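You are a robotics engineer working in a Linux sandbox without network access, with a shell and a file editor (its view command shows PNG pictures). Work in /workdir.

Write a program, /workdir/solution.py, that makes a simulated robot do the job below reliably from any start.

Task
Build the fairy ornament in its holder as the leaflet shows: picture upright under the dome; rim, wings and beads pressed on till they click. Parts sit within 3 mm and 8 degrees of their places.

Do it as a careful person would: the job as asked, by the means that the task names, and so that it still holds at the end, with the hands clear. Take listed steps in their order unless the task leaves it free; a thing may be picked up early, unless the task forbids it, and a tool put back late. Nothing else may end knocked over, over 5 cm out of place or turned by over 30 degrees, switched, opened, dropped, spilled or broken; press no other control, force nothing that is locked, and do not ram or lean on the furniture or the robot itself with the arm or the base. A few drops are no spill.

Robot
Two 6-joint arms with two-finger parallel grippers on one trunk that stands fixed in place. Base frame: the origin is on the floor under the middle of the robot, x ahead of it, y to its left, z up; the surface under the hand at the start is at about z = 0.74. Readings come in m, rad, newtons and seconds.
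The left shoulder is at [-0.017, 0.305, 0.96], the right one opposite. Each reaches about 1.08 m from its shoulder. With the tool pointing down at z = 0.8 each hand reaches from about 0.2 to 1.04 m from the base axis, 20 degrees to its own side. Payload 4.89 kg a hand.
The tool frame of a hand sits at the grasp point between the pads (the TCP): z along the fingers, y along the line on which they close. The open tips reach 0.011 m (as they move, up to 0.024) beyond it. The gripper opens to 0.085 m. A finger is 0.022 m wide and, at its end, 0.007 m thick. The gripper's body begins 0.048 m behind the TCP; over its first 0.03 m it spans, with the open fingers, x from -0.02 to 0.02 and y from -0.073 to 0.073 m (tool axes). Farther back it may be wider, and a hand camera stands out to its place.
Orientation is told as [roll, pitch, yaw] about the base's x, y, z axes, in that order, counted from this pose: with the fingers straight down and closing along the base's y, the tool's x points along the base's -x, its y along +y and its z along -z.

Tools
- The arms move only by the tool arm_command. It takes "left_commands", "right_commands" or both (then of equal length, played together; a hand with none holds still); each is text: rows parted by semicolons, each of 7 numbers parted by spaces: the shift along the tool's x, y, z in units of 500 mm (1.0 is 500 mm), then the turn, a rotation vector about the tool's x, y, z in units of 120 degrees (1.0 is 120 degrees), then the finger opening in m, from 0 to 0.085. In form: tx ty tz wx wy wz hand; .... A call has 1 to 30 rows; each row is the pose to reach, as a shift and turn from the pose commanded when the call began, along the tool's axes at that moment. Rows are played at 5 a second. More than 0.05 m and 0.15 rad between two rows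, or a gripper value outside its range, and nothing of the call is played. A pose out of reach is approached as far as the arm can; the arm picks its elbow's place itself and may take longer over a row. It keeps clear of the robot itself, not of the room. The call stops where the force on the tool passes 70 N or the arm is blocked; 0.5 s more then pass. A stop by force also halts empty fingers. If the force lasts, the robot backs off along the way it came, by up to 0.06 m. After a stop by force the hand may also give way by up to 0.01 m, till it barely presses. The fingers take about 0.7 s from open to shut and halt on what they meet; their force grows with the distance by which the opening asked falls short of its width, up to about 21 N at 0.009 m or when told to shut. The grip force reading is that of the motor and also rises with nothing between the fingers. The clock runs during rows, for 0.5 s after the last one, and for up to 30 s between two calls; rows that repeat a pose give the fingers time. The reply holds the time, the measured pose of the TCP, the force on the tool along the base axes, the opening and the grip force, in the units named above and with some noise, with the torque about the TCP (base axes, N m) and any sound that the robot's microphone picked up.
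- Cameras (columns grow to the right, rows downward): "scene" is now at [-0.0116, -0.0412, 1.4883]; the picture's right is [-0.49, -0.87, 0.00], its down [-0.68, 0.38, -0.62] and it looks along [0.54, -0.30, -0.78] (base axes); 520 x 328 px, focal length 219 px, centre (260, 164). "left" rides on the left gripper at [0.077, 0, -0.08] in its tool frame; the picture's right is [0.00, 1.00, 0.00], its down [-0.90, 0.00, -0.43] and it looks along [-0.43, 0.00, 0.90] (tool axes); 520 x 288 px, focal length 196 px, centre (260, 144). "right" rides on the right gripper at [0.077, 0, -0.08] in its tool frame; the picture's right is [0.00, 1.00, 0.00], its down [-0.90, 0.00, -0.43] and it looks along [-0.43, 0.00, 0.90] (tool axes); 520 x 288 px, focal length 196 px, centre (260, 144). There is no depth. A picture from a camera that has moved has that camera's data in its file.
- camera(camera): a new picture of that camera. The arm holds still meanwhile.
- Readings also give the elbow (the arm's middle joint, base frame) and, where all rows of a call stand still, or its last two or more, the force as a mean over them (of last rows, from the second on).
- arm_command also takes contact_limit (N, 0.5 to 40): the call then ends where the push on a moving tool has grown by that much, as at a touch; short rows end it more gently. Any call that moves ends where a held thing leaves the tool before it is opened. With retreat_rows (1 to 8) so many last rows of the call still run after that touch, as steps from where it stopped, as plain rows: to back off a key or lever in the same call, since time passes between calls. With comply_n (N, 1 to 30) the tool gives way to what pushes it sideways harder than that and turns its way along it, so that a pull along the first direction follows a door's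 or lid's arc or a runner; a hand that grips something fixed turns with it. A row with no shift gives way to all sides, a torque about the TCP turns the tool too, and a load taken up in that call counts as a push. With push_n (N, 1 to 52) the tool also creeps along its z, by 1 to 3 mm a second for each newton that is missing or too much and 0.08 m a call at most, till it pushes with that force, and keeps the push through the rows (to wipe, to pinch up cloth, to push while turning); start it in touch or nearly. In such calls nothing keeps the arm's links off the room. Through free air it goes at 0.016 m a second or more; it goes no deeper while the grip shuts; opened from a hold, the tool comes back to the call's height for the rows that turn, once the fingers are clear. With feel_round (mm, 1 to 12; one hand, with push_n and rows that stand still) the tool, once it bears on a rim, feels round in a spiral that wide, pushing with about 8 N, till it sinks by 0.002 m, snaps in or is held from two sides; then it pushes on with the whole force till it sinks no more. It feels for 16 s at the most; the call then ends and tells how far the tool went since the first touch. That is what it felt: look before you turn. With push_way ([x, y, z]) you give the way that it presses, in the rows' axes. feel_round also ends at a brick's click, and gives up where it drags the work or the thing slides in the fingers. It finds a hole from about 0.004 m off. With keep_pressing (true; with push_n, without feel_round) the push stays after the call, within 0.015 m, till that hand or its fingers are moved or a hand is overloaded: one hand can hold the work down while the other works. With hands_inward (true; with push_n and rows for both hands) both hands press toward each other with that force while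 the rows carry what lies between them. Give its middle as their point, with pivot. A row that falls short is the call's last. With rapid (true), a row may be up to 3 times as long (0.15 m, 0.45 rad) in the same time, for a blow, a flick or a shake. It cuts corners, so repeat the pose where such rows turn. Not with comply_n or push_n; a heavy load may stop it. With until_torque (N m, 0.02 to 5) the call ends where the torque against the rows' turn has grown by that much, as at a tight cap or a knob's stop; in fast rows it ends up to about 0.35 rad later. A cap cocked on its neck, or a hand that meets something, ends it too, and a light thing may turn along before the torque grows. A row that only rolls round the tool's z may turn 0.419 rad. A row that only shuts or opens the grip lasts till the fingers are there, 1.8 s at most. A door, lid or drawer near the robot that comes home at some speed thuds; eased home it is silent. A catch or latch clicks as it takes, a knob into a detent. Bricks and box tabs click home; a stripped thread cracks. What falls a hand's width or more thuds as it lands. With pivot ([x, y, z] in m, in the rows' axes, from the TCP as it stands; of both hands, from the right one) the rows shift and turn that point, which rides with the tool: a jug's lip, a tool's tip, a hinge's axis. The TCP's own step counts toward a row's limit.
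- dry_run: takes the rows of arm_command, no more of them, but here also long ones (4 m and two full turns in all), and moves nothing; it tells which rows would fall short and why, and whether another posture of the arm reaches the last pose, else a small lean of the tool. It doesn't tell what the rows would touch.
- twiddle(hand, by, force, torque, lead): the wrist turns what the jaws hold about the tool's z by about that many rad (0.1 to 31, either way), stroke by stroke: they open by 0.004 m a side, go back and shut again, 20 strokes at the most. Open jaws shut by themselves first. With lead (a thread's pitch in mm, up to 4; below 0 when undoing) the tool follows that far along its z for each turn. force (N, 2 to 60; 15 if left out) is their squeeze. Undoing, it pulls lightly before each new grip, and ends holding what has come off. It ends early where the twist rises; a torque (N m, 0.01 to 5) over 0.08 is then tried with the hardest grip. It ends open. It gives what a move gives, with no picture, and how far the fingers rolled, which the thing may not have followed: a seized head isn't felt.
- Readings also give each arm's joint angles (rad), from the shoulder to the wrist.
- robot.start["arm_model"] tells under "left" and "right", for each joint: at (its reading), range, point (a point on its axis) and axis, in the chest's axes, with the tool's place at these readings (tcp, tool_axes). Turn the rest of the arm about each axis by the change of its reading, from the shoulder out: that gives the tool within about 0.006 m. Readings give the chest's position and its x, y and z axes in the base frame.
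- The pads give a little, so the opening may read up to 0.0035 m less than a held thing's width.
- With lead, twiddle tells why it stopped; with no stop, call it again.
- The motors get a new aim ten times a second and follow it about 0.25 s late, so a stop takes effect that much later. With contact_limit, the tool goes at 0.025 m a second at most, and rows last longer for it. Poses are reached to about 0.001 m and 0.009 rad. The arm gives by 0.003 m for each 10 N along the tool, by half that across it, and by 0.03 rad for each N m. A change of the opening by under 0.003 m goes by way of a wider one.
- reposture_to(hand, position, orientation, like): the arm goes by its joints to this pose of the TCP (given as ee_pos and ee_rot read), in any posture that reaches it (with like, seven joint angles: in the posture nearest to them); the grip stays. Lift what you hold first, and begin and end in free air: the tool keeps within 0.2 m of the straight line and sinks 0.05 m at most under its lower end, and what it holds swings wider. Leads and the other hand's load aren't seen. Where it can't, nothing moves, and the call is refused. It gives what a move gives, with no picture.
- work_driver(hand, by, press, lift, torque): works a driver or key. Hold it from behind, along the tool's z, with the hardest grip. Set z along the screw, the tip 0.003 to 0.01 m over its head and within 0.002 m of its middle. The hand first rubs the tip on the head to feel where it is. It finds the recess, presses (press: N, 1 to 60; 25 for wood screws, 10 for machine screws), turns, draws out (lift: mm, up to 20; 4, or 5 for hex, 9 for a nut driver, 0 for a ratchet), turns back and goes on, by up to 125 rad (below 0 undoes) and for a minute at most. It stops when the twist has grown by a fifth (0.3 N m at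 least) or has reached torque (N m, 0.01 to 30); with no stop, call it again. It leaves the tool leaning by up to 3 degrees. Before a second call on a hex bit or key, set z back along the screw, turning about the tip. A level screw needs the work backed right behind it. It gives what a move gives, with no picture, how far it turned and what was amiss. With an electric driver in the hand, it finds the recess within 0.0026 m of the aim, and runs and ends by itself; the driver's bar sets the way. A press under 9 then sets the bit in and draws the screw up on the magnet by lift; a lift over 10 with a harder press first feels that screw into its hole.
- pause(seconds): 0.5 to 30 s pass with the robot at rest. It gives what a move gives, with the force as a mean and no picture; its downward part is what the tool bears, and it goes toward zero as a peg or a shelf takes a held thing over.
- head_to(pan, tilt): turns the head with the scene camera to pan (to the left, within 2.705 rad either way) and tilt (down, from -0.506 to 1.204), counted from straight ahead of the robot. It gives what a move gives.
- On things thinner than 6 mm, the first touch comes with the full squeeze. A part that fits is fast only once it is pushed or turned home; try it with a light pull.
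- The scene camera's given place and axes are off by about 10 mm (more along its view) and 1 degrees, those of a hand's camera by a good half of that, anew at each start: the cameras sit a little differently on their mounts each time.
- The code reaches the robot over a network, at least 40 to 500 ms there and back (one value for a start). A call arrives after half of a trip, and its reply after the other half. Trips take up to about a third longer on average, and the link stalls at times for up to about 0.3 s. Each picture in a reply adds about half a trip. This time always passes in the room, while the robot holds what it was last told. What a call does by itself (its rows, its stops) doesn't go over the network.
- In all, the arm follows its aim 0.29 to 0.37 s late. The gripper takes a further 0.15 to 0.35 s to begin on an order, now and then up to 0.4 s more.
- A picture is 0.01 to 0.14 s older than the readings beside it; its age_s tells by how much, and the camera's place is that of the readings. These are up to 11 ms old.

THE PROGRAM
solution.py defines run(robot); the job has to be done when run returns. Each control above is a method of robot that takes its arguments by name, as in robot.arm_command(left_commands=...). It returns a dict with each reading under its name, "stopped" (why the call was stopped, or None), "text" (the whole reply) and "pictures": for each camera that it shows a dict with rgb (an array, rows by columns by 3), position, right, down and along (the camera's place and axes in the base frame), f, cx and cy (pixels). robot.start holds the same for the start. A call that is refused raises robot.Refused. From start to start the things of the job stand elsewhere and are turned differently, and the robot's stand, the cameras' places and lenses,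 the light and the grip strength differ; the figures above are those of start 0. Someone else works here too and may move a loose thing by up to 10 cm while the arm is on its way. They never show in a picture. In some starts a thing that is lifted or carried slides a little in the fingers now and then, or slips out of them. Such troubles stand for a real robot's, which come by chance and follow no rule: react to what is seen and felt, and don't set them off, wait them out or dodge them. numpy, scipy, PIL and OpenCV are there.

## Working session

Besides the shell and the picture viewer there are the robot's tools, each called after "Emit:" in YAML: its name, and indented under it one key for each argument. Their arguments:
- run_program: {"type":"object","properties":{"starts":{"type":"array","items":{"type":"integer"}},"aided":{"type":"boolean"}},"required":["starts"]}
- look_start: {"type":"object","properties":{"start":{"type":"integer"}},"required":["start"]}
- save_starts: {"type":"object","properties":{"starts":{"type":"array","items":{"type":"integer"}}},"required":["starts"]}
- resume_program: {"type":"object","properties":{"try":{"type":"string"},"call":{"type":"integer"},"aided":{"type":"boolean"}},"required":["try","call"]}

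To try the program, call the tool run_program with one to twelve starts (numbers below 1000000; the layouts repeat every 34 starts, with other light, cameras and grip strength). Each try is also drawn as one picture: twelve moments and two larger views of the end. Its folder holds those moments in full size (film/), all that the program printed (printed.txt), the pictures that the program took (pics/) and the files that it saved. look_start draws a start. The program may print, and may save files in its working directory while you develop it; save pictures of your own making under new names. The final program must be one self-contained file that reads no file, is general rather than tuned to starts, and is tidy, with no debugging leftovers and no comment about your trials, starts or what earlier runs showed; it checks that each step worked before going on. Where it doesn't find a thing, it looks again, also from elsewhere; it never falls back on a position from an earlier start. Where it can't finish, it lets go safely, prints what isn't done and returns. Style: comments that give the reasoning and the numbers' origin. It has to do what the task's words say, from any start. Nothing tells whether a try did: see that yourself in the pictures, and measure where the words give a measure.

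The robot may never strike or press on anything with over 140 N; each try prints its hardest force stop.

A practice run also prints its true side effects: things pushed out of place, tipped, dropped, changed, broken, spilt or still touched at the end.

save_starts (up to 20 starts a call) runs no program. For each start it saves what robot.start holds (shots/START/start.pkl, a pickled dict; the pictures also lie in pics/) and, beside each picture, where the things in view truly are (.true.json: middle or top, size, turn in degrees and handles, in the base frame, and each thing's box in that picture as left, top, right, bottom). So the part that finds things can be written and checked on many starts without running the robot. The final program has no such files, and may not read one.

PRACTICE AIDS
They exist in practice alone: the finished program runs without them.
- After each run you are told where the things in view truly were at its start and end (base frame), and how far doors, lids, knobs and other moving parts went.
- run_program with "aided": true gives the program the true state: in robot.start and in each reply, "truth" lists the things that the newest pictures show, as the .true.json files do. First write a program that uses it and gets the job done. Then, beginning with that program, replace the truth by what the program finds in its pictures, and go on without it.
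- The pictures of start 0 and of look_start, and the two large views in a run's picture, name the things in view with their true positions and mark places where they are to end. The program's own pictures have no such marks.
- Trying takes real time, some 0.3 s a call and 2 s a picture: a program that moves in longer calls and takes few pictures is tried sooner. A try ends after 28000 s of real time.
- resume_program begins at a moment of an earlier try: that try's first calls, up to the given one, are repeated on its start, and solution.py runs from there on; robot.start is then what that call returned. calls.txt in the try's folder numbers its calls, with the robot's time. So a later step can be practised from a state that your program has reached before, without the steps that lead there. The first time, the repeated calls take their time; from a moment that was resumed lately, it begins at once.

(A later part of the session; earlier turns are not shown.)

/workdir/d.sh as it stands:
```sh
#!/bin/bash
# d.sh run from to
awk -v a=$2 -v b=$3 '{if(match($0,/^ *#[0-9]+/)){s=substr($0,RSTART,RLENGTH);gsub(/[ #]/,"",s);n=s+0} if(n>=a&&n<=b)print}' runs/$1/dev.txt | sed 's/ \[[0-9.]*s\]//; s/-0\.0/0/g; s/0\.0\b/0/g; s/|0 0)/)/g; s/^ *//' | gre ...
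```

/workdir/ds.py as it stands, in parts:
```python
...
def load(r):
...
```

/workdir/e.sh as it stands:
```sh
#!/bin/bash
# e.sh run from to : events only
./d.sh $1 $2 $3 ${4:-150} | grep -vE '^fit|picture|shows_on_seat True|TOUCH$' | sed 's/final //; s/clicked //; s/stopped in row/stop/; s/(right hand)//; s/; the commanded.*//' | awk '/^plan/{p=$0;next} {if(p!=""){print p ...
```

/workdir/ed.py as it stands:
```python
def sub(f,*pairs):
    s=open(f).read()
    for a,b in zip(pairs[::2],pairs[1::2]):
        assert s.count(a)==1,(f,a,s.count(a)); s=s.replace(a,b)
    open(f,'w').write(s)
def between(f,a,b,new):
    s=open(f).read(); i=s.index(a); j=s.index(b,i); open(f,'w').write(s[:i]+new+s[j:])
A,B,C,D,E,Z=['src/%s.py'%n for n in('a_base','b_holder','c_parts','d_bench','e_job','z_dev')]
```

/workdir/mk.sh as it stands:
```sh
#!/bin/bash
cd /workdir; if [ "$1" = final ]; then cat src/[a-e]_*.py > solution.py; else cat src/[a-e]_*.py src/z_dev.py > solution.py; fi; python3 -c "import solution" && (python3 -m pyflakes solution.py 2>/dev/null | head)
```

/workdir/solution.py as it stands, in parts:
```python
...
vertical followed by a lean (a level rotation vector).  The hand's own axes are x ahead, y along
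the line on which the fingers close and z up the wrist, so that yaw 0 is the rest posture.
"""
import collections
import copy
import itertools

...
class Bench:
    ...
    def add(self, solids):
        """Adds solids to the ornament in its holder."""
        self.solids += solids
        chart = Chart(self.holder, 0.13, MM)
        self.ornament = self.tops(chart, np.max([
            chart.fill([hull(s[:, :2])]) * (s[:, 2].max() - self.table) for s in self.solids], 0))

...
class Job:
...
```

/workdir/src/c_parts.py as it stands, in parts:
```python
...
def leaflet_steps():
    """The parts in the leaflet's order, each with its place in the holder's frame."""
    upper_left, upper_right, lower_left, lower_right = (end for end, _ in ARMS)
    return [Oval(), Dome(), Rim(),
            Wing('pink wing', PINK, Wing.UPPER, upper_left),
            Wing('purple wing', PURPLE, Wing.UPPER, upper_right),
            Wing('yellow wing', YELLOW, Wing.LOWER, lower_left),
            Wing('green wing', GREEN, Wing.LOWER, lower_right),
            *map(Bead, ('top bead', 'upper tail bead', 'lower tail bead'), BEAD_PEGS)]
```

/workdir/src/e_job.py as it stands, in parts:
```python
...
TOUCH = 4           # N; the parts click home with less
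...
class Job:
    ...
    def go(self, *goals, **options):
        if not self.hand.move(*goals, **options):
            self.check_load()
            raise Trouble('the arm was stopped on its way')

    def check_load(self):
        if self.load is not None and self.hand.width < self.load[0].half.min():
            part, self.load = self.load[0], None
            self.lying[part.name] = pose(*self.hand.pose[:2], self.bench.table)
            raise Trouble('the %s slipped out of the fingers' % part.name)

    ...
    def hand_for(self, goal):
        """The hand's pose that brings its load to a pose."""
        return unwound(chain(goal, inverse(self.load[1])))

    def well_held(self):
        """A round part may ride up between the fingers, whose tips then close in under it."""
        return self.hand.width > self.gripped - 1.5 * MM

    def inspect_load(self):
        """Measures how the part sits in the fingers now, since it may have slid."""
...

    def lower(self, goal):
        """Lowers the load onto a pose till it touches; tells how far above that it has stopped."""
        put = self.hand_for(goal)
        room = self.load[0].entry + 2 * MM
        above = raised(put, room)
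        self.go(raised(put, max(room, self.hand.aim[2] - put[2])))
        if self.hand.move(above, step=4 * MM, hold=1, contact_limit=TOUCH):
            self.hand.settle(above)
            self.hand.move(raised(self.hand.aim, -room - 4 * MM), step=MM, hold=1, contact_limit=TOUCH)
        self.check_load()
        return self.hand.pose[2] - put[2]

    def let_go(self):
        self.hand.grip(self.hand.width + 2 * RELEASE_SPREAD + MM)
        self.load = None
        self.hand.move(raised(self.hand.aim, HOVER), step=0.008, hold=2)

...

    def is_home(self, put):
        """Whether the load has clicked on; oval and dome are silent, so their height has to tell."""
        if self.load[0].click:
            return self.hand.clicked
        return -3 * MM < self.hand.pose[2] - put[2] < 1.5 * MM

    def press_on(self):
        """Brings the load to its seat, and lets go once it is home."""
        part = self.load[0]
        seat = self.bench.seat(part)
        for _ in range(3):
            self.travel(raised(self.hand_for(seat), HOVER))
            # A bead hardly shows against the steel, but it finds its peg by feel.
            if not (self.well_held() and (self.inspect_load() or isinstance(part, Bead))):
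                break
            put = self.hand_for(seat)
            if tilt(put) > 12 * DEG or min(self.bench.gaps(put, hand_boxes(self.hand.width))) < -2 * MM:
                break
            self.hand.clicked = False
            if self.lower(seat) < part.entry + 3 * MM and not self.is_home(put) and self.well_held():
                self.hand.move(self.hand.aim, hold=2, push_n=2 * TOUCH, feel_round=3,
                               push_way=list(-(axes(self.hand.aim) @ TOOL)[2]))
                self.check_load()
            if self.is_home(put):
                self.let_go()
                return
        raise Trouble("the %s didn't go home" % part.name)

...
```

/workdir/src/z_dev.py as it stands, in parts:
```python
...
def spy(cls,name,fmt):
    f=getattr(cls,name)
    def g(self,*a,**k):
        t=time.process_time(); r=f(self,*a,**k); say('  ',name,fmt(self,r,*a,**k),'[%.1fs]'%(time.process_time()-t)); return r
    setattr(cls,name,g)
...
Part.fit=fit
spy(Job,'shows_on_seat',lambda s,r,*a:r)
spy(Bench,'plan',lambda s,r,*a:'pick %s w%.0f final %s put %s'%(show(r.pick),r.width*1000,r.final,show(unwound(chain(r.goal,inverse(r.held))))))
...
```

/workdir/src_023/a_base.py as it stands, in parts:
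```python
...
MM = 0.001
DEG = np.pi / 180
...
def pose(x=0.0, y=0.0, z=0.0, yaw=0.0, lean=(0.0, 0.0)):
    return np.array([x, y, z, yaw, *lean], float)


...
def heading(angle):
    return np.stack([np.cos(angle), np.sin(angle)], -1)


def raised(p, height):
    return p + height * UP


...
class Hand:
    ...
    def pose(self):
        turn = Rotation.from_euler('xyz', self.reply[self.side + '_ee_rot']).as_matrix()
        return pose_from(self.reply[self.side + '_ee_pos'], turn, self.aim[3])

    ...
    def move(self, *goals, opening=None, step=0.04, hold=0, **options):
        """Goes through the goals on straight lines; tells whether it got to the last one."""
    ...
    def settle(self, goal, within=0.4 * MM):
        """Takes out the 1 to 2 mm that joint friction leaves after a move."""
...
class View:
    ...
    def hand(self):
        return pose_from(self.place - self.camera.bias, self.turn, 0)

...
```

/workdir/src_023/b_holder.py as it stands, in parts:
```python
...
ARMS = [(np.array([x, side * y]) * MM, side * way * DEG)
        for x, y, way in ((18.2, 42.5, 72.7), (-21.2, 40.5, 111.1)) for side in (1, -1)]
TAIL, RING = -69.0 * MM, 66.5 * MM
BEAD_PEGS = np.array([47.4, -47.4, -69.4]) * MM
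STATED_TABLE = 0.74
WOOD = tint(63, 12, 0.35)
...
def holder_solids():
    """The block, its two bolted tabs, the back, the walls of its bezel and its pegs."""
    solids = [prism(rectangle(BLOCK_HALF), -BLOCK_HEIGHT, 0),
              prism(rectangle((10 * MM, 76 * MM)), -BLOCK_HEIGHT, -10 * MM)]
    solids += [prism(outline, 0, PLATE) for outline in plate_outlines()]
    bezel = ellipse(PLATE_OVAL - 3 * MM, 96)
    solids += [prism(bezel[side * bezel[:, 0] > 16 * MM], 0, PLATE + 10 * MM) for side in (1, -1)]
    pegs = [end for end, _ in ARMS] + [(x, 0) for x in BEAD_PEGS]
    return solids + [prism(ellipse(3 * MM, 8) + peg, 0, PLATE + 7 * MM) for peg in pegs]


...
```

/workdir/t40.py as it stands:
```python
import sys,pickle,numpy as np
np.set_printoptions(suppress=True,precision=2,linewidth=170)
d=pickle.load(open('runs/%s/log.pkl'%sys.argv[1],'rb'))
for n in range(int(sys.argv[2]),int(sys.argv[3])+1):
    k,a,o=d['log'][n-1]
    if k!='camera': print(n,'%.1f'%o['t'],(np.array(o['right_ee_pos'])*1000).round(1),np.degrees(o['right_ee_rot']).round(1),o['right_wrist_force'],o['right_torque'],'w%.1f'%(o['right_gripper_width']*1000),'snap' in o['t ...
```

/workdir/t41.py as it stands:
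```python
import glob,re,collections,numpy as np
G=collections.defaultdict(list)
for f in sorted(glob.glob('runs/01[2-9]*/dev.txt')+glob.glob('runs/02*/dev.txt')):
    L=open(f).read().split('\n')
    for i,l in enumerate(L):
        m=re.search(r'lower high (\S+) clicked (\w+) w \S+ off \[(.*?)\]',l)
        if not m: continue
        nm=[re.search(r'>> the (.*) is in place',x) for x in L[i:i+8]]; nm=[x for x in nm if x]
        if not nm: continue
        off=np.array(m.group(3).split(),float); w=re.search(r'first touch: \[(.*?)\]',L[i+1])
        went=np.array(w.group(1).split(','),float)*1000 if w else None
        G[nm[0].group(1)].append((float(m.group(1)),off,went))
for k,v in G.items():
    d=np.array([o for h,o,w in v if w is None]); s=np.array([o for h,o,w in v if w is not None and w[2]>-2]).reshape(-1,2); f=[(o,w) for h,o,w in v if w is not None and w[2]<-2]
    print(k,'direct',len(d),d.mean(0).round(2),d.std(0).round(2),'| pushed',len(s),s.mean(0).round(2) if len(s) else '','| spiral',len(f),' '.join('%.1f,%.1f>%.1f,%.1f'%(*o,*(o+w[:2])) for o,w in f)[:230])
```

```bash
cd /workdir && python3 - <<'E'
from ed import *
sub(B,"BEAD_PEGS = np.array([47.4, -47.4, -69.4]) * MM\n","WING_PEGS = [end - 0.8 * MM * heading(way) for end, way in ARMS]\nBEAD_PEGS = np.array([47.0, -47.0, -69.0]) * MM\n",
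"    pegs = [end for end, _ in ARMS] + [(x, 0) for x in BEAD_PEGS]\n","    pegs = WING_PEGS + [(x, 0) for x in BEAD_PEGS]\n")
sub(C,"= (end for end, _ in ARMS)\n","= WING_PEGS\n")
between(E,"    def lower(self, goal):","    def let_go(self):",'''    def has_turned(self):
        """Whether the load has turned in the fingers since the last look; if so, that is noted."""
        before = self.load
        if self.inspect_load() and abs(self.load[1][3] - before[1][3]) > 2 * DEG:
            return True
        self.load = before
        return False

    def lower(self, goal):
        """Lowers the load onto a pose till it touches; tells how far above that it has stopped."""
        part = self.load[0]
        room = part.entry + 2 * MM
        for last in (False, False, True):
            put = self.hand_for(goal)
            self.go(raised(put, max(room, self.hand.aim[2] - put[2])))
            if not self.hand.move(raised(put, room), step=4 * MM, hold=1, contact_limit=TOUCH):
                break
            self.hand.settle(raised(put, room))
            # A wing would click on even 7 degrees askew, so it gets a look at the last moment.
            if last or not (isinstance(part, Wing) and self.has_turned()):
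                self.hand.move(raised(self.hand.aim, -room - 4 * MM), step=MM, hold=1, contact_limit=TOUCH)
                break
        self.check_load()
        return self.hand.pose[2] - put[2]

''')
sub(E,"""            if self.lower(seat) < part.entry + 3 * MM and not self.is_home(put) and self.well_held():
""","""            if self.lower(seat) < part.entry + 3 * MM and not self.is_home(seat) and self.well_held():
""","            if self.is_home(put):\n","            if self.is_home(seat):\n","    def is_home(self, put):","    def is_home(self, seat):","self.hand.pose[2] - put[2] < 1.5 * MM","self.hand.pose[2] - self.hand_for(seat)[2] < 1.5 * MM")
sub(Z,"spy(Job,'shows_on_seat'","spy(Job,'has_turned',lambda s,r:r)\nspy(Job,'shows_on_seat'")
E
./mk.sh; ./e.sh 024_start161 270 330 | cut -c1-150; python3 t40.py 024_start161 283 297 | cut -c1-130
```

```text
>> the upper tail bead is in place t=563
plan pick (605.9 -634.5 767.9|1.1) w15 True put (690.1 -370.1 788.9|0)
pick held (-0.3 0 -27.6|-0.3|-0.3 -0.3) w 14.9
lower high 11.1 False w 14.9 off [ 0.6 -0.8]
lower high 11.4 False w 14.9 off [-0.8  0.6]
lower high 11.2 False w 14.9 off [ 0.8 -0.4]
>> the lower tail bead didn't go home t=614
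lower high 4.9 False w 14.9 off [ 0.1 -0.8]
plan pick (619.5 -142.4 767.9|-3.9) w15 True put (690.1 -370.1 788.9|0)
pick held (-0.1 0 -28.6|0.3|0.2 0) w 14.8
lower high -0.1 True w 14.8 off [ 0.3 -0.2]
>> the lower tail bead is in place t=678
283 591.1 [ 606.3 -635.1  767.5] [0.3 0.3 1.3] [0.0, -0.8, 0.1] [0.0, -0.07, 0.0] w24.5 False
284 593.0 [ 606.3 -635.1  767.5] [0.3 0.3 1.3] [-0.8, 0.1, 0.3] [0.01, 0.03, -0.03] w14.9 False
285 594.4 [ 606.9 -634.2  803.4] [0.3 0.3 1.3] [-1.1, -0.3, -0.1] [0.01, 0.01, 0.0] w14.9 False
286 597.7 [ 692.4 -370.3  822.4] [0.4 0.2 0.3] [-1.1, -0.2, 0.0] [0.05, -0.01, 0.01] w14.9 False
288 599.3 [ 688.8 -370.7  822.7] [0.4 0.2 0.3] [-0.7, 0.0, -0.3] [0.0, -0.01, 0.0] w14.9 False
289 601.8 [ 687.5 -371.   799.6] [0.4 0.2 0.3] [0.5, 0.3, 1.8] [-0.01, -0.01, 0.05] w14.9 False
290 603.9 [ 686.9 -370.7  823.1] [0.4 0.2 0.3] [-0.6, -0.3, -0.4] [0.02, 0.0, 0.0] w14.9 False
292 605.4 [ 686.9 -370.7  823.2] [0.4 0.2 0.3] [0.0, 0.9, -0.4] [0.02, 0.0, -0.02] w14.9 False
293 607.9 [ 686.1 -369.7  799.9] [0.4 0.2 0.3] [-0.2, 0.1, 2.0] [0.0, 0.03, 0.02] w14.9 False
294 609.9 [ 688.2 -370.1  823.7] [0.4 0.2 0.3] [0.7, 0.4, 0.9] [0.01, 0.02, -0.02] w14.9 False
296 611.5 [ 687.6 -370.7  823.6] [0.4 0.2 0.3] [0.6, -1.6, -0.2] [0.01, -0.01, 0.0] w14.9 False
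297 614.0 [ 687.7 -370.7  799.7] [0.4 0.2 0.3] [0.9, 0.1, 1.5] [0.0, -0.05, 0.02] w14.9 False
```

Emit:
run_program:
  starts: [204,206,208,209,210,211,212,214,216,217,219,220]

```text
start 204: the program ran to its end; ended at 598 s after 307 calls; force stops 0; side effects: none; picture: runs/025_start204/film.png
truly, at the start (base frame, m): dusted clay oval middle [0.561, -0.12, 0.761], turned -75.0 degrees; glass dome middle [0.427, -0.207, 0.761], turned -159.0 degrees; brass rim middle [0.427, -0.207, 0.747], turned 57.0 degrees; purple wing middle [0.609, -0.44, 0.746], turned 84.0 degrees; pink wing middle [0.646, -0.167, 0.746], turned -166.0 degrees; green wing middle [0.617, -0.568, 0.746], turned 174.0 degrees; yellow wing middle [0.692, -0.37, 0.746], turned -178.0 degrees; pearl bead middle [0.454, -0.293, 0.747], turned -161.0 degrees; pearl bead middle [0.547, -0.447, 0.747], turned -153.0 degrees; pearl bead middle [0.399, -0.384, 0.747], turned -72.0 degrees; picket fence middle [0.56, 0.045, 0.757], turned -94.0 degrees; signpost middle [0.634, 0.066, 0.765], turned -100.0 degrees; drying rest middle [0.559, -0.083, 0.749], turned -87.0 degrees; picket fence middle [0.5, 0.045, 0.757], turned -85.0 degrees; window wall middle [0.572, 0.145, 0.771], turned -84.0 degrees; window wall middle [0.502, 0.145, 0.771], turned -93.0 degrees
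truly, at the end (base frame, m): dusted clay oval middle [0.56, -0.319, 0.764], turned -91.0 degrees; glass dome middle [0.56, -0.319, 0.773], turned -91.0 degrees; brass rim middle [0.56, -0.32, 0.768], turned 90.0 degrees; purple wing middle [0.594, -0.386, 0.767], turned -91.0 degrees; pink wing middle [0.595, -0.255, 0.767], turned -91.0 degrees; green wing middle [0.526, -0.375, 0.767], turned -91.0 degrees; yellow wing middle [0.527, -0.264, 0.767], turned -91.0 degrees; pearl bead middle [0.491, -0.32, 0.768], turned -162.0 degrees; pearl bead middle [0.607, -0.32, 0.768], turned -160.0 degrees; pearl bead middle [0.513, -0.32, 0.768], turned -76.0 degrees; ornament back middle [0.559, -0.32, 0.764], turned -90.0 degrees; drying rest middle [0.559, -0.083, 0.749], turned -87.0 degrees; leaflet middle [0.851, -0.365, 0.873], turned -90.0 degrees; picket fence middle [0.5, 0.045, 0.757], turned -85.0 degrees; plain wall middle [0.502, 0.24, 0.771], turned -86.0 degrees; picket fence middle [0.56, 0.045, 0.757], turned -94.0 degrees
#69 the fingers didn't close on the dome
calls 307 t 598.2 cpu 80 left 0

start 206: the program ran to its end; ended at 853 s after 411 calls; force stops 0; side effects: none; picture: runs/025_start206/film.png
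truly, at the start (base frame, m): dusted clay oval middle [0.811, -0.246, 0.761], turned -73.0 degrees; glass dome middle [0.908, -0.25, 0.746], turned -140.0 degrees; brass rim middle [0.599, -0.276, 0.747], turned 136.0 degrees; pink wing middle [0.887, -0.076, 0.746], turned 72.0 degrees; green wing middle [0.654, -0.393, 0.746], turned 100.0 degrees; yellow wing middle [0.946, -0.419, 0.746], turned -93.0 degrees; pearl bead middle [0.861, -0.45, 0.747], turned 57.0 degrees; pearl bead middle [0.761, -0.471, 0.747], turned 59.0 degrees; picket fence middle [0.75, -0.005, 0.757], turned -85.0 degrees; window wall middle [0.752, 0.095, 0.771], turned -93.0 degrees; picket fence middle [0.81, -0.005, 0.757], turned -94.0 degrees; plain wall middle [0.752, 0.19, 0.771], turned -86.0 degrees; window wall middle [0.822, 0.095, 0.771], turned -84.0 degrees; plain wall middle [0.822, 0.19, 0.771], turned -95.0 degrees; signpost middle [0.884, 0.016, 0.765], turned -100.0 degrees; drying rest middle [0.809, -0.209, 0.749], turned -85.0 degrees
truly, at the end (base frame, m): dusted clay oval middle [0.809, -0.37, 0.764], turned -90.0 degrees; glass dome middle [0.81, -0.37, 0.773], turned -90.0 degrees; brass rim middle [0.81, -0.37, 0.768], turned 91.0 degrees; purple wing middle [0.844, -0.436, 0.767], turned -91.0 degrees; pink wing middle [0.844, -0.304, 0.767], turned -90.0 degrees; green wing middle [0.776, -0.425, 0.767], turned -90.0 degrees; yellow wing middle [0.776, -0.315, 0.767], turned -91.0 degrees; pearl bead middle [0.741, -0.37, 0.768], turned 86.0 degrees; pearl bead middle [0.857, -0.37, 0.768], turned 52.0 degrees; pearl bead middle [0.763, -0.37, 0.768], turned 50.0 degrees; ornament back middle [0.808, -0.37, 0.764], turned -90.0 degrees; drying rest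 middle [0.809, -0.209, 0.749], turned -85.0 degrees; leaflet middle [1.114, -0.402, 0.873], turned -90.0 degrees; picket fence middle [0.75, -0.005, 0.757], turned -85.0 degrees; picket fence middle [0.81, -0.005, 0.757], turned -94.0 degrees; signpost middle [0.884, 0.016, 0.765], turned -100.0 degrees
#70 the dome slipped out of the fingers
#154 the pink wing slipped out of the fingers
#309 the green wing slipped out of the fingers
calls 411 t 852.8 cpu 139 left 0

start 208: the program ran to its end; ended at 575 s after 292 calls; force stops 0; side effects: none; picture: runs/025_start208/film.png
truly, at the start (base frame, m): dusted clay oval middle [0.67, -0.204, 0.761], turned -73.0 degrees; glass dome middle [0.524, -0.434, 0.746], turned 80.0 degrees; brass rim middle [0.79, -0.129, 0.747], turned -60.0 degrees; purple wing middle [0.765, -0.519, 0.746], turned -172.0 degrees; pink wing middle [0.564, -0.157, 0.746], turned 143.0 degrees; green wing middle [0.515, -0.598, 0.746], turned -34.0 degrees; yellow wing middle [0.638, -0.662, 0.746], turned -135.0 degrees; pearl bead middle [0.771, -0.449, 0.747], turned 52.0 degrees; pearl bead middle [0.737, -0.264, 0.747], turned -45.0 degrees; window wall middle [0.602, 0.095, 0.771], turned -93.0 degrees; picket fence middle [0.6, -0.005, 0.757], turned -85.0 degrees; window wall middle [0.672, 0.095, 0.771], turned -84.0 degrees; picket fence middle [0.66, -0.005, 0.757], turned -94.0 degrees; signpost middle [0.734, 0.016, 0.765], turned -100.0 degrees; plain wall middle [0.602, 0.19, 0.771], turned -86.0 degrees; plain wall middle [0.672, 0.19, 0.771], turned -95.0 degrees
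truly, at the end (base frame, m): dusted clay oval middle [0.66, -0.37, 0.764], turned -91.0 degrees; glass dome middle [0.66, -0.37, 0.773], turned 90.0 degrees; brass rim middle [0.66, -0.37, 0.768], turned -91.0 degrees; purple wing middle [0.695, -0.436, 0.767], turned -90.0 degrees; pink wing middle [0.695, -0.304, 0.767], turned -90.0 degrees; green wing middle [0.627, -0.425, 0.767], turned -90.0 degrees; yellow wing middle [0.627, -0.315, 0.767], turned -91.0 degrees; pearl bead middle [0.613, -0.37, 0.768], turned 59.0 degrees; pearl bead middle [0.591, -0.37, 0.768], turned -37.0 degrees; pearl bead middle [0.707, -0.37, 0.768], turned 59.0 degrees; ornament back middle [0.659, -0.37, 0.764], turned -90.0 degrees; drying rest middle [0.667, -0.167, 0.749], turned -85.0 degrees; leaflet middle [0.957, -0.415, 0.873], turned -94.0 degrees; picket fence middle [0.6, -0.005, 0.757], turned -85.0 degrees; picket fence middle [0.66, -0.005, 0.757], turned -94.0 degrees; signpost middle [0.734, 0.016, 0.765], turned -100.0 degrees
calls 292 t 575.4 cpu 81 left 0

start 209: the program ran to its end; ended at 596 s after 312 calls; force stops 0; side effects: none; picture: runs/025_start209/film.png
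truly, at the start (base frame, m): dusted clay oval middle [0.634, -0.194, 0.761], turned -59.0 degrees; glass dome middle [0.811, -0.235, 0.746], turned -4.0 degrees; brass rim middle [0.927, -0.075, 0.747], turned 32.0 degrees; purple wing middle [0.783, -0.505, 0.746], turned 155.0 degrees; pink wing middle [0.833, -0.122, 0.746], turned 9.0 degrees; green wing middle [0.646, -0.498, 0.746], turned -145.0 degrees; yellow wing middle [0.757, -0.624, 0.746], turned 99.0 degrees; pearl bead middle [0.829, -0.617, 0.747], turned 55.0 degrees; pearl bead middle [0.565, -0.27, 0.747], turned -46.0 degrees; pearl bead middle [0.586, -0.655, 0.747], turned -14.0 degrees; picket fence middle [0.65, -0.005, 0.757], turned -85.0 degrees; window wall middle [0.652, 0.095, 0.771], turned -93.0 degrees; picket fence middle [0.71, -0.005, 0.757], turned -94.0 degrees; drying rest middle [0.622, -0.159, 0.749], turned -71.0 degrees; window wall middle [0.722, 0.095, 0.771], turned -84.0 degrees; signpost middle [0.784, 0.016, 0.765], turned -100.0 degrees
truly, at the end (base frame, m): dusted clay oval middle [0.709, -0.37, 0.764], turned -91.0 degrees; glass dome middle [0.71, -0.371, 0.773], turned -90.0 degrees; brass rim middle [0.71, -0.37, 0.768], turned 91.0 degrees; purple wing middle [0.744, -0.436, 0.767], turned -90.0 degrees; pink wing middle [0.744, -0.304, 0.767], turned -89.0 degrees; green wing middle [0.676, -0.425, 0.767], turned -90.0 degrees; yellow wing middle [0.676, -0.315, 0.767], turned -91.0 degrees; pearl bead middle [0.757, -0.37, 0.768], turned 61.0 degrees; pearl bead middle [0.641, -0.37, 0.768], turned -50.0 degrees; pearl bead middle [0.663, -0.37, 0.768], turned -11.0 degrees; ornament back middle [0.708, -0.37, 0.764], turned -90.0 degrees; drying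 rest middle [0.622, -0.159, 0.749], turned -71.0 degrees; leaflet middle [0.997, -0.361, 0.873], turned -89.0 degrees; picket fence middle [0.65, -0.005, 0.757], turned -85.0 degrees; picket fence middle [0.71, -0.005, 0.757], turned -94.0 degrees; signpost middle [0.784, 0.016, 0.765], turned -100.0 degrees
calls 312 t 596.3 cpu 84 left 0

start 210: the program ran to its end; ended at 635 s after 310 calls; force stops 0; side effects: none; picture: runs/025_start210/film.png
truly, at the start (base frame, m): dusted clay oval middle [0.583, -0.156, 0.761], turned -96.0 degrees; glass dome middle [0.65, -0.1, 0.75], turned -10.0 degrees; brass rim middle [0.834, -0.079, 0.747], turned -130.0 degrees; purple wing middle [0.531, -0.461, 0.746], turned 146.0 degrees; pink wing middle [0.68, -0.493, 0.746], turned 104.0 degrees; green wing middle [0.561, -0.608, 0.746], turned -159.0 degrees; yellow wing middle [0.796, -0.467, 0.746], turned 120.0 degrees; pearl bead middle [0.817, -0.575, 0.747], turned 17.0 degrees; pearl bead middle [0.806, -0.328, 0.747], turned 6.0 degrees; pearl bead middle [0.515, -0.539, 0.747], turned 15.0 degrees; picket fence middle [0.6, 0.045, 0.757], turned -85.0 degrees; picket fence middle [0.66, 0.045, 0.757], turned -94.0 degrees; window wall middle [0.602, 0.145, 0.771], turned -93.0 degrees; drying rest middle [0.594, -0.121, 0.749], turned -108.0 degrees; window wall middle [0.672, 0.145, 0.771], turned -84.0 degrees; signpost middle [0.734, 0.066, 0.765], turned -100.0 degrees
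truly, at the end (base frame, m): dusted clay oval middle [0.659, -0.32, 0.764], turned -90.0 degrees; glass dome middle [0.66, -0.321, 0.773], turned -90.0 degrees; brass rim middle [0.66, -0.32, 0.768], turned -90.0 degrees; purple wing middle [0.693, -0.386, 0.767], turned -92.0 degrees; pink wing middle [0.694, -0.254, 0.767], turned -89.0 degrees; green wing middle [0.626, -0.375, 0.767], turned -90.0 degrees; yellow wing middle [0.626, -0.265, 0.767], turned -91.0 degrees; pearl bead middle [0.707, -0.32, 0.768], turned 14.0 degrees; pearl bead middle [0.613, -0.32, 0.768], turned 8.0 degrees; pearl bead middle [0.591, -0.32, 0.768], turned 10.0 degrees; ornament back middle [0.658, -0.32, 0.764], turned -90.0 degrees; drying rest middle [0.594, -0.121, 0.749], turned -108.0 degrees; leaflet middle [0.962, -0.36, 0.873], turned -88.0 degrees; picket fence middle [0.6, 0.045, 0.757], turned -85.0 degrees; picket fence middle [0.66, 0.045, 0.757], turned -94.0 degrees; plain wall middle [0.602, 0.24, 0.771], turned -86.0 degrees
calls 310 t 635.3 cpu 76 left 0

start 211: the program ran to its end; ended at 621 s after 311 calls; force stops 0; side effects: none; picture: runs/025_start211/film.png
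truly, at the start (base frame, m): dusted clay oval middle [0.441, -0.206, 0.761], turned -73.0 degrees; glass dome middle [0.715, -0.059, 0.752], turned 62.0 degrees; brass rim middle [0.693, -0.264, 0.747], turned -164.0 degrees; purple wing middle [0.625, -0.112, 0.746], turned 112.0 degrees; pink wing middle [0.707, -0.11, 0.746], turned 92.0 degrees; green wing middle [0.592, -0.606, 0.746], turned 47.0 degrees; yellow wing middle [0.429, -0.64, 0.746], turned -98.0 degrees; pearl bead middle [0.633, -0.46, 0.747], turned 51.0 degrees; pearl bead middle [0.44, -0.487, 0.747], turned 94.0 degrees; pearl bead middle [0.529, -0.201, 0.747], turned -101.0 degrees; picket fence middle [0.56, 0.045, 0.757], turned -94.0 degrees; signpost middle [0.634, 0.066, 0.765], turned -100.0 degrees; picket fence middle [0.5, 0.045, 0.757], turned -85.0 degrees; drying rest middle [0.438, -0.169, 0.749], turned -85.0 degrees; window wall middle [0.572, 0.145, 0.771], turned -84.0 degrees; window wall middle [0.502, 0.145, 0.771], turned -93.0 degrees
truly, at the end (base frame, m): dusted clay oval middle [0.56, -0.32, 0.764], turned -90.0 degrees; glass dome middle [0.559, -0.32, 0.773], turned 90.0 degrees; brass rim middle [0.56, -0.32, 0.768], turned -90.0 degrees; purple wing middle [0.594, -0.386, 0.767], turned -91.0 degrees; pink wing middle [0.594, -0.255, 0.767], turned -90.0 degrees; green wing middle [0.526, -0.375, 0.767], turned -91.0 degrees; yellow wing middle [0.526, -0.265, 0.767], turned -91.0 degrees; pearl bead middle [0.607, -0.32, 0.768], turned 48.0 degrees; pearl bead middle [0.491, -0.32, 0.768], turned 96.0 degrees; pearl bead middle [0.513, -0.32, 0.768], turned -107.0 degrees; ornament back middle [0.558, -0.32, 0.764], turned -90.0 degrees; drying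 rest middle [0.438, -0.169, 0.749], turned -85.0 degrees; leaflet middle [0.869, -0.32, 0.873], turned -90.0 degrees; plain wall middle [0.502, 0.24, 0.771], turned -86.0 degrees; picket fence middle [0.5, 0.045, 0.757], turned -85.0 degrees; picket fence middle [0.56, 0.045, 0.757], turned -94.0 degrees
calls 311 t 620.5 cpu 82 left 0

start 212: the program ran to its end; ended at 643 s after 315 calls; force stops 0; side effects: none; picture: runs/025_start212/film.png
truly, at the start (base frame, m): dusted clay oval middle [0.609, -0.19, 0.761], turned -90.0 degrees; glass dome middle [0.577, -0.379, 0.746], turned 87.0 degrees; brass rim middle [0.523, -0.272, 0.747], turned -83.0 degrees; purple wing middle [0.846, -0.49, 0.746], turned 64.0 degrees; pink wing middle [0.768, -0.143, 0.746], turned 31.0 degrees; green wing middle [0.841, -0.305, 0.746], turned -96.0 degrees; yellow wing middle [0.855, -0.683, 0.746], turned 33.0 degrees; pearl bead middle [0.774, -0.622, 0.747], turned 30.0 degrees; pearl bead middle [0.697, -0.557, 0.747], turned 8.0 degrees; pearl bead middle [0.821, -0.622, 0.747], turned 37.0 degrees; drying rest middle [0.617, -0.154, 0.749], turned -102.0 degrees; picket fence middle [0.65, -0.005, 0.757], turned -85.0 degrees; window wall middle [0.652, 0.095, 0.771], turned -93.0 degrees
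truly, at the end (base frame, m): dusted clay oval middle [0.71, -0.37, 0.764], turned -90.0 degrees; glass dome middle [0.71, -0.369, 0.773], turned 90.0 degrees; brass rim middle [0.71, -0.37, 0.768], turned -89.0 degrees; purple wing middle [0.744, -0.436, 0.767], turned -90.0 degrees; pink wing middle [0.743, -0.304, 0.767], turned -88.0 degrees; green wing middle [0.676, -0.425, 0.767], turned -89.0 degrees; yellow wing middle [0.676, -0.315, 0.767], turned -90.0 degrees; pearl bead middle [0.663, -0.37, 0.768], turned 23.0 degrees; pearl bead middle [0.641, -0.37, 0.768], turned 10.0 degrees; pearl bead middle [0.757, -0.37, 0.768], turned 27.0 degrees; ornament back middle [0.708, -0.37, 0.764], turned -90.0 degrees; drying rest middle [0.617, -0.154, 0.749], turned -102.0 degrees; leaflet middle [1.009, -0.356, 0.873], turned -91.0 degrees; picket fence middle [0.65, -0.005, 0.757], turned -85.0 degrees; picket fence middle [0.71, -0.005, 0.757], turned -94.0 degrees; signpost middle [0.784, 0.016, 0.765], turned -100.0 degrees
#95 the dome didn't go home
calls 315 t 643.4 cpu 77 left 0

start 214: the program ran to its end; ended at 604 s after 307 calls; force stops 0; side effects: none; picture: runs/025_start214/film.png
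truly, at the start (base frame, m): dusted clay oval middle [0.67, -0.217, 0.761], turned -78.0 degrees; glass dome middle [0.588, -0.142, 0.746], turned 107.0 degrees; brass rim middle [0.786, -0.186, 0.747], turned 82.0 degrees; purple wing middle [0.846, -0.316, 0.746], turned 16.0 degrees; pink wing middle [0.788, -0.484, 0.746], turned 48.0 degrees; green wing middle [0.581, -0.393, 0.746], turned 14.0 degrees; yellow wing middle [0.543, -0.53, 0.746], turned 72.0 degrees; pearl bead middle [0.769, -0.255, 0.747], turned 165.0 degrees; pearl bead middle [0.797, -0.667, 0.747], turned -74.0 degrees; pearl bead middle [0.711, -0.48, 0.747], turned -39.0 degrees; picket fence middle [0.65, -0.005, 0.757], turned -85.0 degrees; window wall middle [0.652, 0.095, 0.771], turned -93.0 degrees; drying rest middle [0.67, -0.18, 0.749], turned -90.0 degrees; picket fence middle [0.71, -0.005, 0.757], turned -94.0 degrees; ornament back middle [0.709, -0.37, 0.764], turned -90.0 degrees; window wall middle [0.722, 0.095, 0.771], turned -84.0 degrees
truly, at the end (base frame, m): dusted clay oval middle [0.709, -0.37, 0.764], turned -90.0 degrees; glass dome middle [0.709, -0.371, 0.773], turned 90.0 degrees; brass rim middle [0.71, -0.37, 0.768], turned 90.0 degrees; purple wing middle [0.744, -0.436, 0.767], turned -90.0 degrees; pink wing middle [0.744, -0.304, 0.767], turned -89.0 degrees; green wing middle [0.676, -0.425, 0.767], turned -90.0 degrees; yellow wing middle [0.676, -0.315, 0.767], turned -91.0 degrees; pearl bead middle [0.663, -0.37, 0.768], turned 157.0 degrees; pearl bead middle [0.757, -0.37, 0.768], turned -72.0 degrees; pearl bead middle [0.641, -0.37, 0.768], turned -40.0 degrees; ornament back middle [0.708, -0.37, 0.764], turned -90.0 degrees; drying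 rest middle [0.67, -0.18, 0.749], turned -90.0 degrees; leaflet middle [1.002, -0.304, 0.873], turned -88.0 degrees; picket fence middle [0.65, -0.005, 0.757], turned -85.0 degrees; picket fence middle [0.71, -0.005, 0.757], turned -94.0 degrees; signpost middle [0.784, 0.016, 0.765], turned -100.0 degrees
calls 307 t 603.8 cpu 81 left 0

start 216: the program ran to its end; ended at 1013 s after 416 calls; force stops 0; side effects: none; picture: runs/025_start216/film.png
truly, at the start (base frame, m): dusted clay oval middle [0.602, -0.183, 0.761], turned -101.0 degrees; glass dome middle [0.816, -0.129, 0.746], turned 157.0 degrees; brass rim middle [0.617, -0.33, 0.747], turned 103.0 degrees; purple wing middle [0.807, -0.515, 0.746], turned 111.0 degrees; pink wing middle [0.851, -0.029, 0.746], turned -148.0 degrees; green wing middle [0.588, -0.456, 0.746], turned -158.0 degrees; yellow wing middle [0.678, -0.556, 0.746], turned -89.0 degrees; pearl bead middle [0.917, -0.525, 0.747], turned 43.0 degrees; pearl bead middle [0.727, -0.666, 0.747], turned 42.0 degrees; pearl bead middle [0.8, -0.601, 0.747], turned 164.0 degrees; picket fence middle [0.7, 0.045, 0.757], turned -85.0 degrees; window wall middle [0.702, 0.145, 0.771], turned -93.0 degrees; drying rest middle [0.616, -0.149, 0.749], turned -113.0 degrees; picket fence middle [0.76, 0.045, 0.757], turned -94.0 degrees; window wall middle [0.772, 0.145, 0.771], turned -84.0 degrees; plain wall middle [0.702, 0.24, 0.771], turned -86.0 degrees
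truly, at the end (base frame, m): dusted clay oval middle [0.759, -0.32, 0.764], turned -91.0 degrees; glass dome middle [0.759, -0.32, 0.773], turned 89.0 degrees; brass rim middle [0.76, -0.32, 0.768], turned 89.0 degrees; purple wing middle [0.793, -0.386, 0.767], turned -91.0 degrees; pink wing middle [0.794, -0.254, 0.767], turned -89.0 degrees; green wing middle [0.726, -0.375, 0.767], turned -90.0 degrees; yellow wing middle [0.727, -0.264, 0.767], turned -92.0 degrees; pearl bead middle [0.691, -0.32, 0.768], turned 35.0 degrees; pearl bead middle [0.807, -0.32, 0.768], turned 46.0 degrees; pearl bead middle [0.713, -0.32, 0.768], turned -75.0 degrees; ornament back middle [0.758, -0.32, 0.764], turned -90.0 degrees; drying rest middle [0.616, -0.149, 0.749], turned -113.0 degrees; leaflet middle [1.066, -0.256, 0.873], turned -90.0 degrees; picket fence middle [0.7, 0.045, 0.757], turned -85.0 degrees; picket fence middle [0.76, 0.045, 0.757], turned -94.0 degrees; signpost middle [0.834, 0.066, 0.765], turned -100.0 degrees
truly, parts that move: dial turns from 0 (shut) to 355 (open) degrees: 0 at the start, 0 to 0 on the way, 0 at the end
#73 the dome slipped out of the fingers
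#150 the pink wing slipped out of the fingers
#213 the yellow wing didn't go home
#306 the upper tail bead slipped out of the fingers
calls 416 t 1012.7 cpu 128 left 0

start 217: the program ran to its end; ended at 666 s after 305 calls; force stops 0; side effects: none; picture: runs/025_start217/film.png
truly, at the start (base frame, m): dusted clay oval middle [0.498, -0.124, 0.761], turned -41.0 degrees; glass dome middle [0.71, -0.257, 0.746], turned -91.0 degrees; brass rim middle [0.627, -0.174, 0.747], turned 161.0 degrees; purple wing middle [0.608, -0.471, 0.746], turned -8.0 degrees; pink wing middle [0.451, -0.426, 0.746], turned 86.0 degrees; green wing middle [0.498, -0.22, 0.746], turned 101.0 degrees; yellow wing middle [0.616, -0.586, 0.746], turned -99.0 degrees; pearl bead middle [0.448, -0.274, 0.747], turned 56.0 degrees; pearl bead middle [0.736, -0.328, 0.747], turned 82.0 degrees; pearl bead middle [0.713, -0.619, 0.747], turned -169.0 degrees; picket fence middle [0.56, 0.045, 0.757], turned -94.0 degrees; signpost middle [0.634, 0.066, 0.765], turned -100.0 degrees; picket fence middle [0.5, 0.045, 0.757], turned -85.0 degrees; drying rest middle [0.476, -0.095, 0.749], turned -53.0 degrees; window wall middle [0.572, 0.145, 0.771], turned -84.0 degrees; window wall middle [0.502, 0.145, 0.771], turned -93.0 degrees
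truly, at the end (base frame, m): dusted clay oval middle [0.56, -0.321, 0.764], turned -90.0 degrees; glass dome middle [0.56, -0.32, 0.773], turned -90.0 degrees; brass rim middle [0.56, -0.32, 0.768], turned 91.0 degrees; purple wing middle [0.594, -0.386, 0.767], turned -90.0 degrees; pink wing middle [0.594, -0.254, 0.767], turned -90.0 degrees; green wing middle [0.526, -0.375, 0.767], turned -89.0 degrees; yellow wing middle [0.526, -0.265, 0.767], turned -91.0 degrees; pearl bead middle [0.491, -0.32, 0.768], turned 54.0 degrees; pearl bead middle [0.607, -0.32, 0.768], turned 83.0 degrees; pearl bead middle [0.513, -0.32, 0.768], turned -169.0 degrees; ornament back middle [0.558, -0.32, 0.764], turned -90.0 degrees; drying rest middle [0.476, -0.095, 0.749], turned -53.0 degrees; leaflet middle [0.865, -0.305, 0.873], turned -92.0 degrees; plain wall middle [0.502, 0.24, 0.771], turned -86.0 degrees; picket fence middle [0.5, 0.045, 0.757], turned -85.0 degrees; picket fence middle [0.56, 0.045, 0.757], turned -94.0 degrees
#155 the green wing isn't where it was a moment ago
calls 305 t 665.6 cpu 100 left 0

start 219: the program ran to its end; ended at 761 s after 371 calls; force stops 0; side effects: none; picture: runs/025_start219/film.png
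truly, at the start (base frame, m): dusted clay oval middle [0.623, -0.132, 0.761], turned -77.0 degrees; glass dome middle [0.74, 0.002, 0.746], turned -168.0 degrees; brass rim middle [0.804, -0.329, 0.747], turned -152.0 degrees; purple wing middle [0.712, -0.452, 0.746], turned 65.0 degrees; pink wing middle [0.775, -0.044, 0.746], turned -69.0 degrees; green wing middle [0.819, -0.222, 0.746], turned 104.0 degrees; yellow wing middle [0.601, -0.602, 0.746], turned -135.0 degrees; pearl bead middle [0.776, -0.503, 0.747], turned -112.0 degrees; pearl bead middle [0.479, -0.335, 0.747], turned 26.0 degrees; pearl bead middle [0.498, -0.404, 0.747], turned 15.0 degrees; picket fence middle [0.6, 0.045, 0.757], turned -85.0 degrees; picket fence middle [0.66, 0.045, 0.757], turned -94.0 degrees; signpost middle [0.734, 0.066, 0.765], turned -100.0 degrees; drying rest middle [0.622, -0.095, 0.749], turned -89.0 degrees; window wall middle [0.602, 0.145, 0.771], turned -93.0 degrees; window wall middle [0.672, 0.145, 0.771], turned -84.0 degrees
truly, at the end (base frame, m): dusted clay oval middle [0.659, -0.32, 0.764], turned -89.0 degrees; glass dome middle [0.66, -0.321, 0.773], turned -89.0 degrees; brass rim middle [0.66, -0.32, 0.768], turned -90.0 degrees; purple wing middle [0.694, -0.386, 0.767], turned -90.0 degrees; pink wing middle [0.693, -0.254, 0.767], turned -89.0 degrees; green wing middle [0.626, -0.376, 0.767], turned -90.0 degrees; yellow wing middle [0.626, -0.265, 0.767], turned -90.0 degrees; pearl bead middle [0.591, -0.321, 0.768], turned -117.0 degrees; pearl bead middle [0.613, -0.32, 0.768], turned 31.0 degrees; pearl bead middle [0.707, -0.32, 0.768], turned 29.0 degrees; ornament back middle [0.658, -0.32, 0.764], turned -90.0 degrees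; drying rest middle [0.622, -0.095, 0.749], turned -89.0 degrees; leaflet middle [0.969, -0.32, 0.873], turned -90.0 degrees; picket fence middle [0.6, 0.045, 0.757], turned -85.0 degrees; picket fence middle [0.66, 0.045, 0.757], turned -94.0 degrees; plain wall middle [0.602, 0.24, 0.771], turned -86.0 degrees
#70 the dome slipped out of the fingers
#146 the pink wing slipped out of the fingers
#238 the green wing slipped out of the fingers
calls 371 t 761.0 cpu 117 left 0

start 220: the program ran to its end; ended at 569 s after 275 calls; force stops 0; side effects: none; picture: runs/025_start220/film.png
truly, at the start (base frame, m): dusted clay oval middle [0.65, -0.319, 0.761], turned -77.0 degrees; glass dome middle [0.715, -0.126, 0.746], turned 163.0 degrees; brass rim middle [0.839, -0.439, 0.747], turned 7.0 degrees; purple wing middle [0.649, -0.622, 0.746], turned 31.0 degrees; pink wing middle [0.83, -0.228, 0.746], turned -97.0 degrees; green wing middle [0.526, -0.523, 0.746], turned -31.0 degrees; yellow wing middle [0.84, -0.567, 0.746], turned -30.0 degrees; pearl bead middle [0.591, -0.271, 0.747], turned 47.0 degrees; pearl bead middle [0.563, -0.346, 0.747], turned 127.0 degrees; pearl bead middle [0.717, -0.688, 0.747], turned 162.0 degrees; picket fence middle [0.65, -0.055, 0.757], turned -85.0 degrees; window wall middle [0.652, 0.045, 0.771], turned -93.0 degrees; picket fence middle [0.71, -0.055, 0.757], turned -94.0 degrees; window wall middle [0.722, 0.045, 0.771], turned -84.0 degrees; signpost middle [0.784, -0.034, 0.765], turned -100.0 degrees; plain wall middle [0.652, 0.14, 0.771], turned -86.0 degrees
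truly, at the end (base frame, m): dusted clay oval middle [0.71, -0.42, 0.764], turned -90.0 degrees; glass dome middle [0.71, -0.42, 0.773], turned 90.0 degrees; brass rim middle [0.71, -0.42, 0.768], turned 91.0 degrees; purple wing middle [0.744, -0.486, 0.767], turned -91.0 degrees; pink wing middle [0.744, -0.354, 0.767], turned -89.0 degrees; green wing middle [0.677, -0.475, 0.767], turned -89.0 degrees; yellow wing middle [0.676, -0.365, 0.767], turned -90.0 degrees; pearl bead middle [0.663, -0.42, 0.768], turned 44.0 degrees; pearl bead middle [0.641, -0.42, 0.768], turned 127.0 degrees; pearl bead middle [0.757, -0.42, 0.768], turned 155.0 degrees; ornament back middle [0.709, -0.42, 0.764], turned -90.0 degrees; drying rest middle [0.65, -0.282, 0.749], turned -89.0 degrees; leaflet middle [0.997, -0.47, 0.873], turned -86.0 degrees; picket fence middle [0.65, -0.055, 0.757], turned -85.0 degrees; picket fence middle [0.71, -0.055, 0.757], turned -94.0 degrees; signpost middle [0.784, -0.034, 0.765], turned -100.0 degrees
calls 275 t 568.4 cpu 76 left 0
```

```bash
cd /workdir; echo 204; ./e.sh 025_start204 50 90 | cut -c1-130; echo 212; ./e.sh 025_start212 60 125 | cut -c1-130; echo 216; ./e.sh 025_start216 190 240 | cut -c1-130; grep -c "has_turned True" runs/025*/dev.txt | tr '\n' ' ' | sed 's/runs.025_start//g; s/.dev.txt//g'; sed "s/glob.glob('runs\/01\[2-9\]\*\/dev.txt')+glob.glob('runs\/02\*/glob.glob('runs\/025*/" t41.py > t42.py; python3 t42.py | cut -c1-170
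```

```text
204
lower high 0 False w 42.2 off [-0.   0.3]
>> the oval is in place t=121
plan pick (428.6 -206.1 779.1|-64.0|-1.3 5.5) w42 True put (560.1 -319.9 790.1|0)
>> the fingers didn't close on the dome t=150
plan pick (428.5 -207.6 775.4|20.1|-0.7 -0.5) w54 False put (564.8 -674.2 760.9|20.1)
pick held (-4.7 0 -21.1|-270|-0.2 0) w 53.8
lower high 0.6 False w 53.8 off [ 0.7 -0.7]
212
plan pick (576.9 -379.1 763.1|-3.3) w42 True put (709.9 -370 790.1|0)
pick held (0.6 0 -22.8|0.1|0 -0.2) w 41.9
lower high 1.9 False w 41.9 off [-0.7 -0.4]
#77 the right tool went since the first touch: [0013, 0.0016, 0.0003]; stop 3 : it sank and bears again, or is held from two sid
lower high 5.7 False w 41.9 off [ 0.4 -0.1]
#87 the right tool went since the first touch: [0001, 0.0017, 0034]; stop 3 : it sank and bears again, or is held from two sides
lower high 1.9 False w 41.9 off [0.  0.3]
#95 the right tool went since the first touch: [0011, 0015, 0]; stop 3 : it sank and bears again, or is held from two sides; the
>> the dome didn't go home t=210
lower high 1.9 False w 41.9 off [-0.4 -0.3]
plan pick (580.1 -520.9 763.1|3.5) w42 True put (709.9 -370 790.1|0)
pick held (-0.3 0 -23.7|0.1|0.3 -0.1) w 42.2
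lower high -0.1 False w 42.2 off [0.5 0.8]
216
has_turned False
lower high 5.2 False w 15.1 off [ 0.5 -0.4]
#197 the right tool went since the first touch: [0003, 0.0003, 0007]; heard: snap; stop 3 : it sank and bears again, or is held 
>> the purple wing is in place t=486
plan pick (691.2 -570.8 769.0|-73.8) w16 True put (738.9 -280.4 790|-75.0)
pick held (0 0 -28.9|-285.1|0 0.1) w 15.0
>> the yellow wing didn't go home t=520
has_turned False
lower high -2.3 False w 15.0 off [0.6 0. ]
plan pick (562.3 -575.8 769.0|-5.6) w16 True put (738.9 -280.4 790|-75.0)
pick held (-0.3 0 -29.4|-284.8|0.1 0) w 15.2
has_turned False
lower high 0.2 True w 15.2 off [-0.2  0. ]
204:0 206:0 208:0 209:0 210:0 211:0 212:0 214:0 216:0 217:0 219:0 220:0 oval direct 12 [ 0.12 -0.06] [0.5  0.51] | pushed 0  | spiral 0 
dome direct 11 [ 0.04 -0.05] [0.38 0.62] | pushed 1 [ 0.7 -0.7] | spiral 0 
rim direct 12 [-0.02 -0.04] [0.25 0.27] | pushed 0  | spiral 0 
pink wing direct 11 [-0.18 -0.03] [0.29 0.3 ] | pushed 1 [ 0.8 -0.1] | spiral 0 
purple wing direct 11 [-0.13  0.23] [0.3  0.32] | pushed 1 [ 0.5 -0.4] | spiral 0 
yellow wing direct 12 [-0.07  0.16] [0.22 0.27] | pushed 0  | spiral 0 
green wing direct 11 [0.09 0.08] [0.38 0.27] | pushed 1 [-0.2 -0.7] | spiral 0 
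top bead direct 11 [ 0.07 -0.07] [0.25 0.26] | pushed 0  | spiral 1 1.0,0.2>0.6,0.2
upper tail bead direct 8 [-0.12 -0.04] [0.1  0.21] | pushed 4 [ 0.25 -0.3 ] | spiral 0 
lower tail bead direct 12 [-0.08 -0.  ] [0.29 0.37] | pushed 0  | spiral 0 
```

```bash
cd /workdir && python3 - <<'E'
from ed import *
sub(A,'''the line on which the fingers close and z up the wrist, so that yaw 0 is the rest posture.
"""''','''the line on which the fingers close and z up the wrist, so that yaw 0 is the rest posture.

The robot's sizes come from its description.  Sizes and colours of the holder and the parts were
measured in the hand camera's pictures.  Weights in ratings only rank one choice against another.
"""''')
E
./mk.sh; cat >> solution.py <<'E'

ONCE=set(); _lower=Job.lower; _pick=Job.pick
def lower(s,goal):
    part,held=s.load
    if isinstance(part,Wing) and part.name not in ONCE:
        ONCE.add(part.name); s.load=part,held+pose(yaw=(7 if len(ONCE)%2 else -7)*DEG)
    return _lower(s,goal)
def pick(s,part,*a):
    r=_pick(s,part,*a)
    if part.name=='upper tail bead' and part.name not in ONCE: ONCE.add(part.name); s.gripped+=.002
    return r
Job.lower=lower; Job.pick=pick
E
```

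```text
(no output)
```

Emit:
run_program:
  starts: [145]

```text
start 145: the program ran to its end; ended at 631 s after 327 calls; force stops 0; side effects: none; picture: runs/026_start145/film.png
truly, at the start (base frame, m): dusted clay oval middle [0.528, -0.265, 0.761], turned -51.0 degrees; glass dome middle [0.666, -0.224, 0.746], turned -64.0 degrees; brass rim middle [0.67, -0.123, 0.747], turned -131.0 degrees; purple wing middle [0.675, -0.59, 0.746], turned 36.0 degrees; pink wing middle [0.731, -0.323, 0.746], turned 130.0 degrees; green wing middle [0.446, -0.366, 0.746], turned 164.0 degrees; yellow wing middle [0.427, -0.626, 0.746], turned 45.0 degrees; pearl bead middle [0.679, -0.517, 0.747], turned -60.0 degrees; pearl bead middle [0.503, -0.487, 0.747], turned -110.0 degrees; pearl bead middle [0.485, -0.533, 0.747], turned -32.0 degrees; picket fence middle [0.55, -0.005, 0.757], turned -85.0 degrees; picket fence middle [0.61, -0.005, 0.757], turned -94.0 degrees; signpost middle [0.684, 0.016, 0.765], turned -100.0 degrees; window wall middle [0.552, 0.095, 0.771], turned -93.0 degrees; window wall middle [0.622, 0.095, 0.771], turned -84.0 degrees; drying rest middle [0.511, -0.232, 0.749], turned -63.0 degrees
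truly, at the end (base frame, m): dusted clay oval middle [0.609, -0.37, 0.764], turned -89.0 degrees; glass dome middle [0.609, -0.371, 0.773], turned -89.0 degrees; brass rim middle [0.61, -0.37, 0.768], turned -90.0 degrees; purple wing middle [0.644, -0.436, 0.767], turned -90.0 degrees; pink wing middle [0.645, -0.305, 0.767], turned -92.0 degrees; green wing middle [0.576, -0.425, 0.767], turned -92.0 degrees; yellow wing middle [0.576, -0.315, 0.767], turned -91.0 degrees; pearl bead middle [0.563, -0.37, 0.768], turned -51.0 degrees; pearl bead middle [0.657, -0.37, 0.768], turned -141.0 degrees; pearl bead middle [0.541, -0.37, 0.768], turned -30.0 degrees; ornament back middle [0.608, -0.37, 0.764], turned -90.0 degrees; drying rest middle [0.511, -0.232, 0.749], turned -63.0 degrees; leaflet middle [0.912, -0.41, 0.873], turned -90.0 degrees; picket fence middle [0.55, -0.005, 0.757], turned -85.0 degrees; picket fence middle [0.61, -0.005, 0.757], turned -94.0 degrees; signpost middle [0.684, 0.016, 0.765], turned -100.0 degrees
#115 the pink wing slipped out of the fingers
#271 the upper tail bead didn't go home
calls 327 t 630.9 cpu 84 left 0
```

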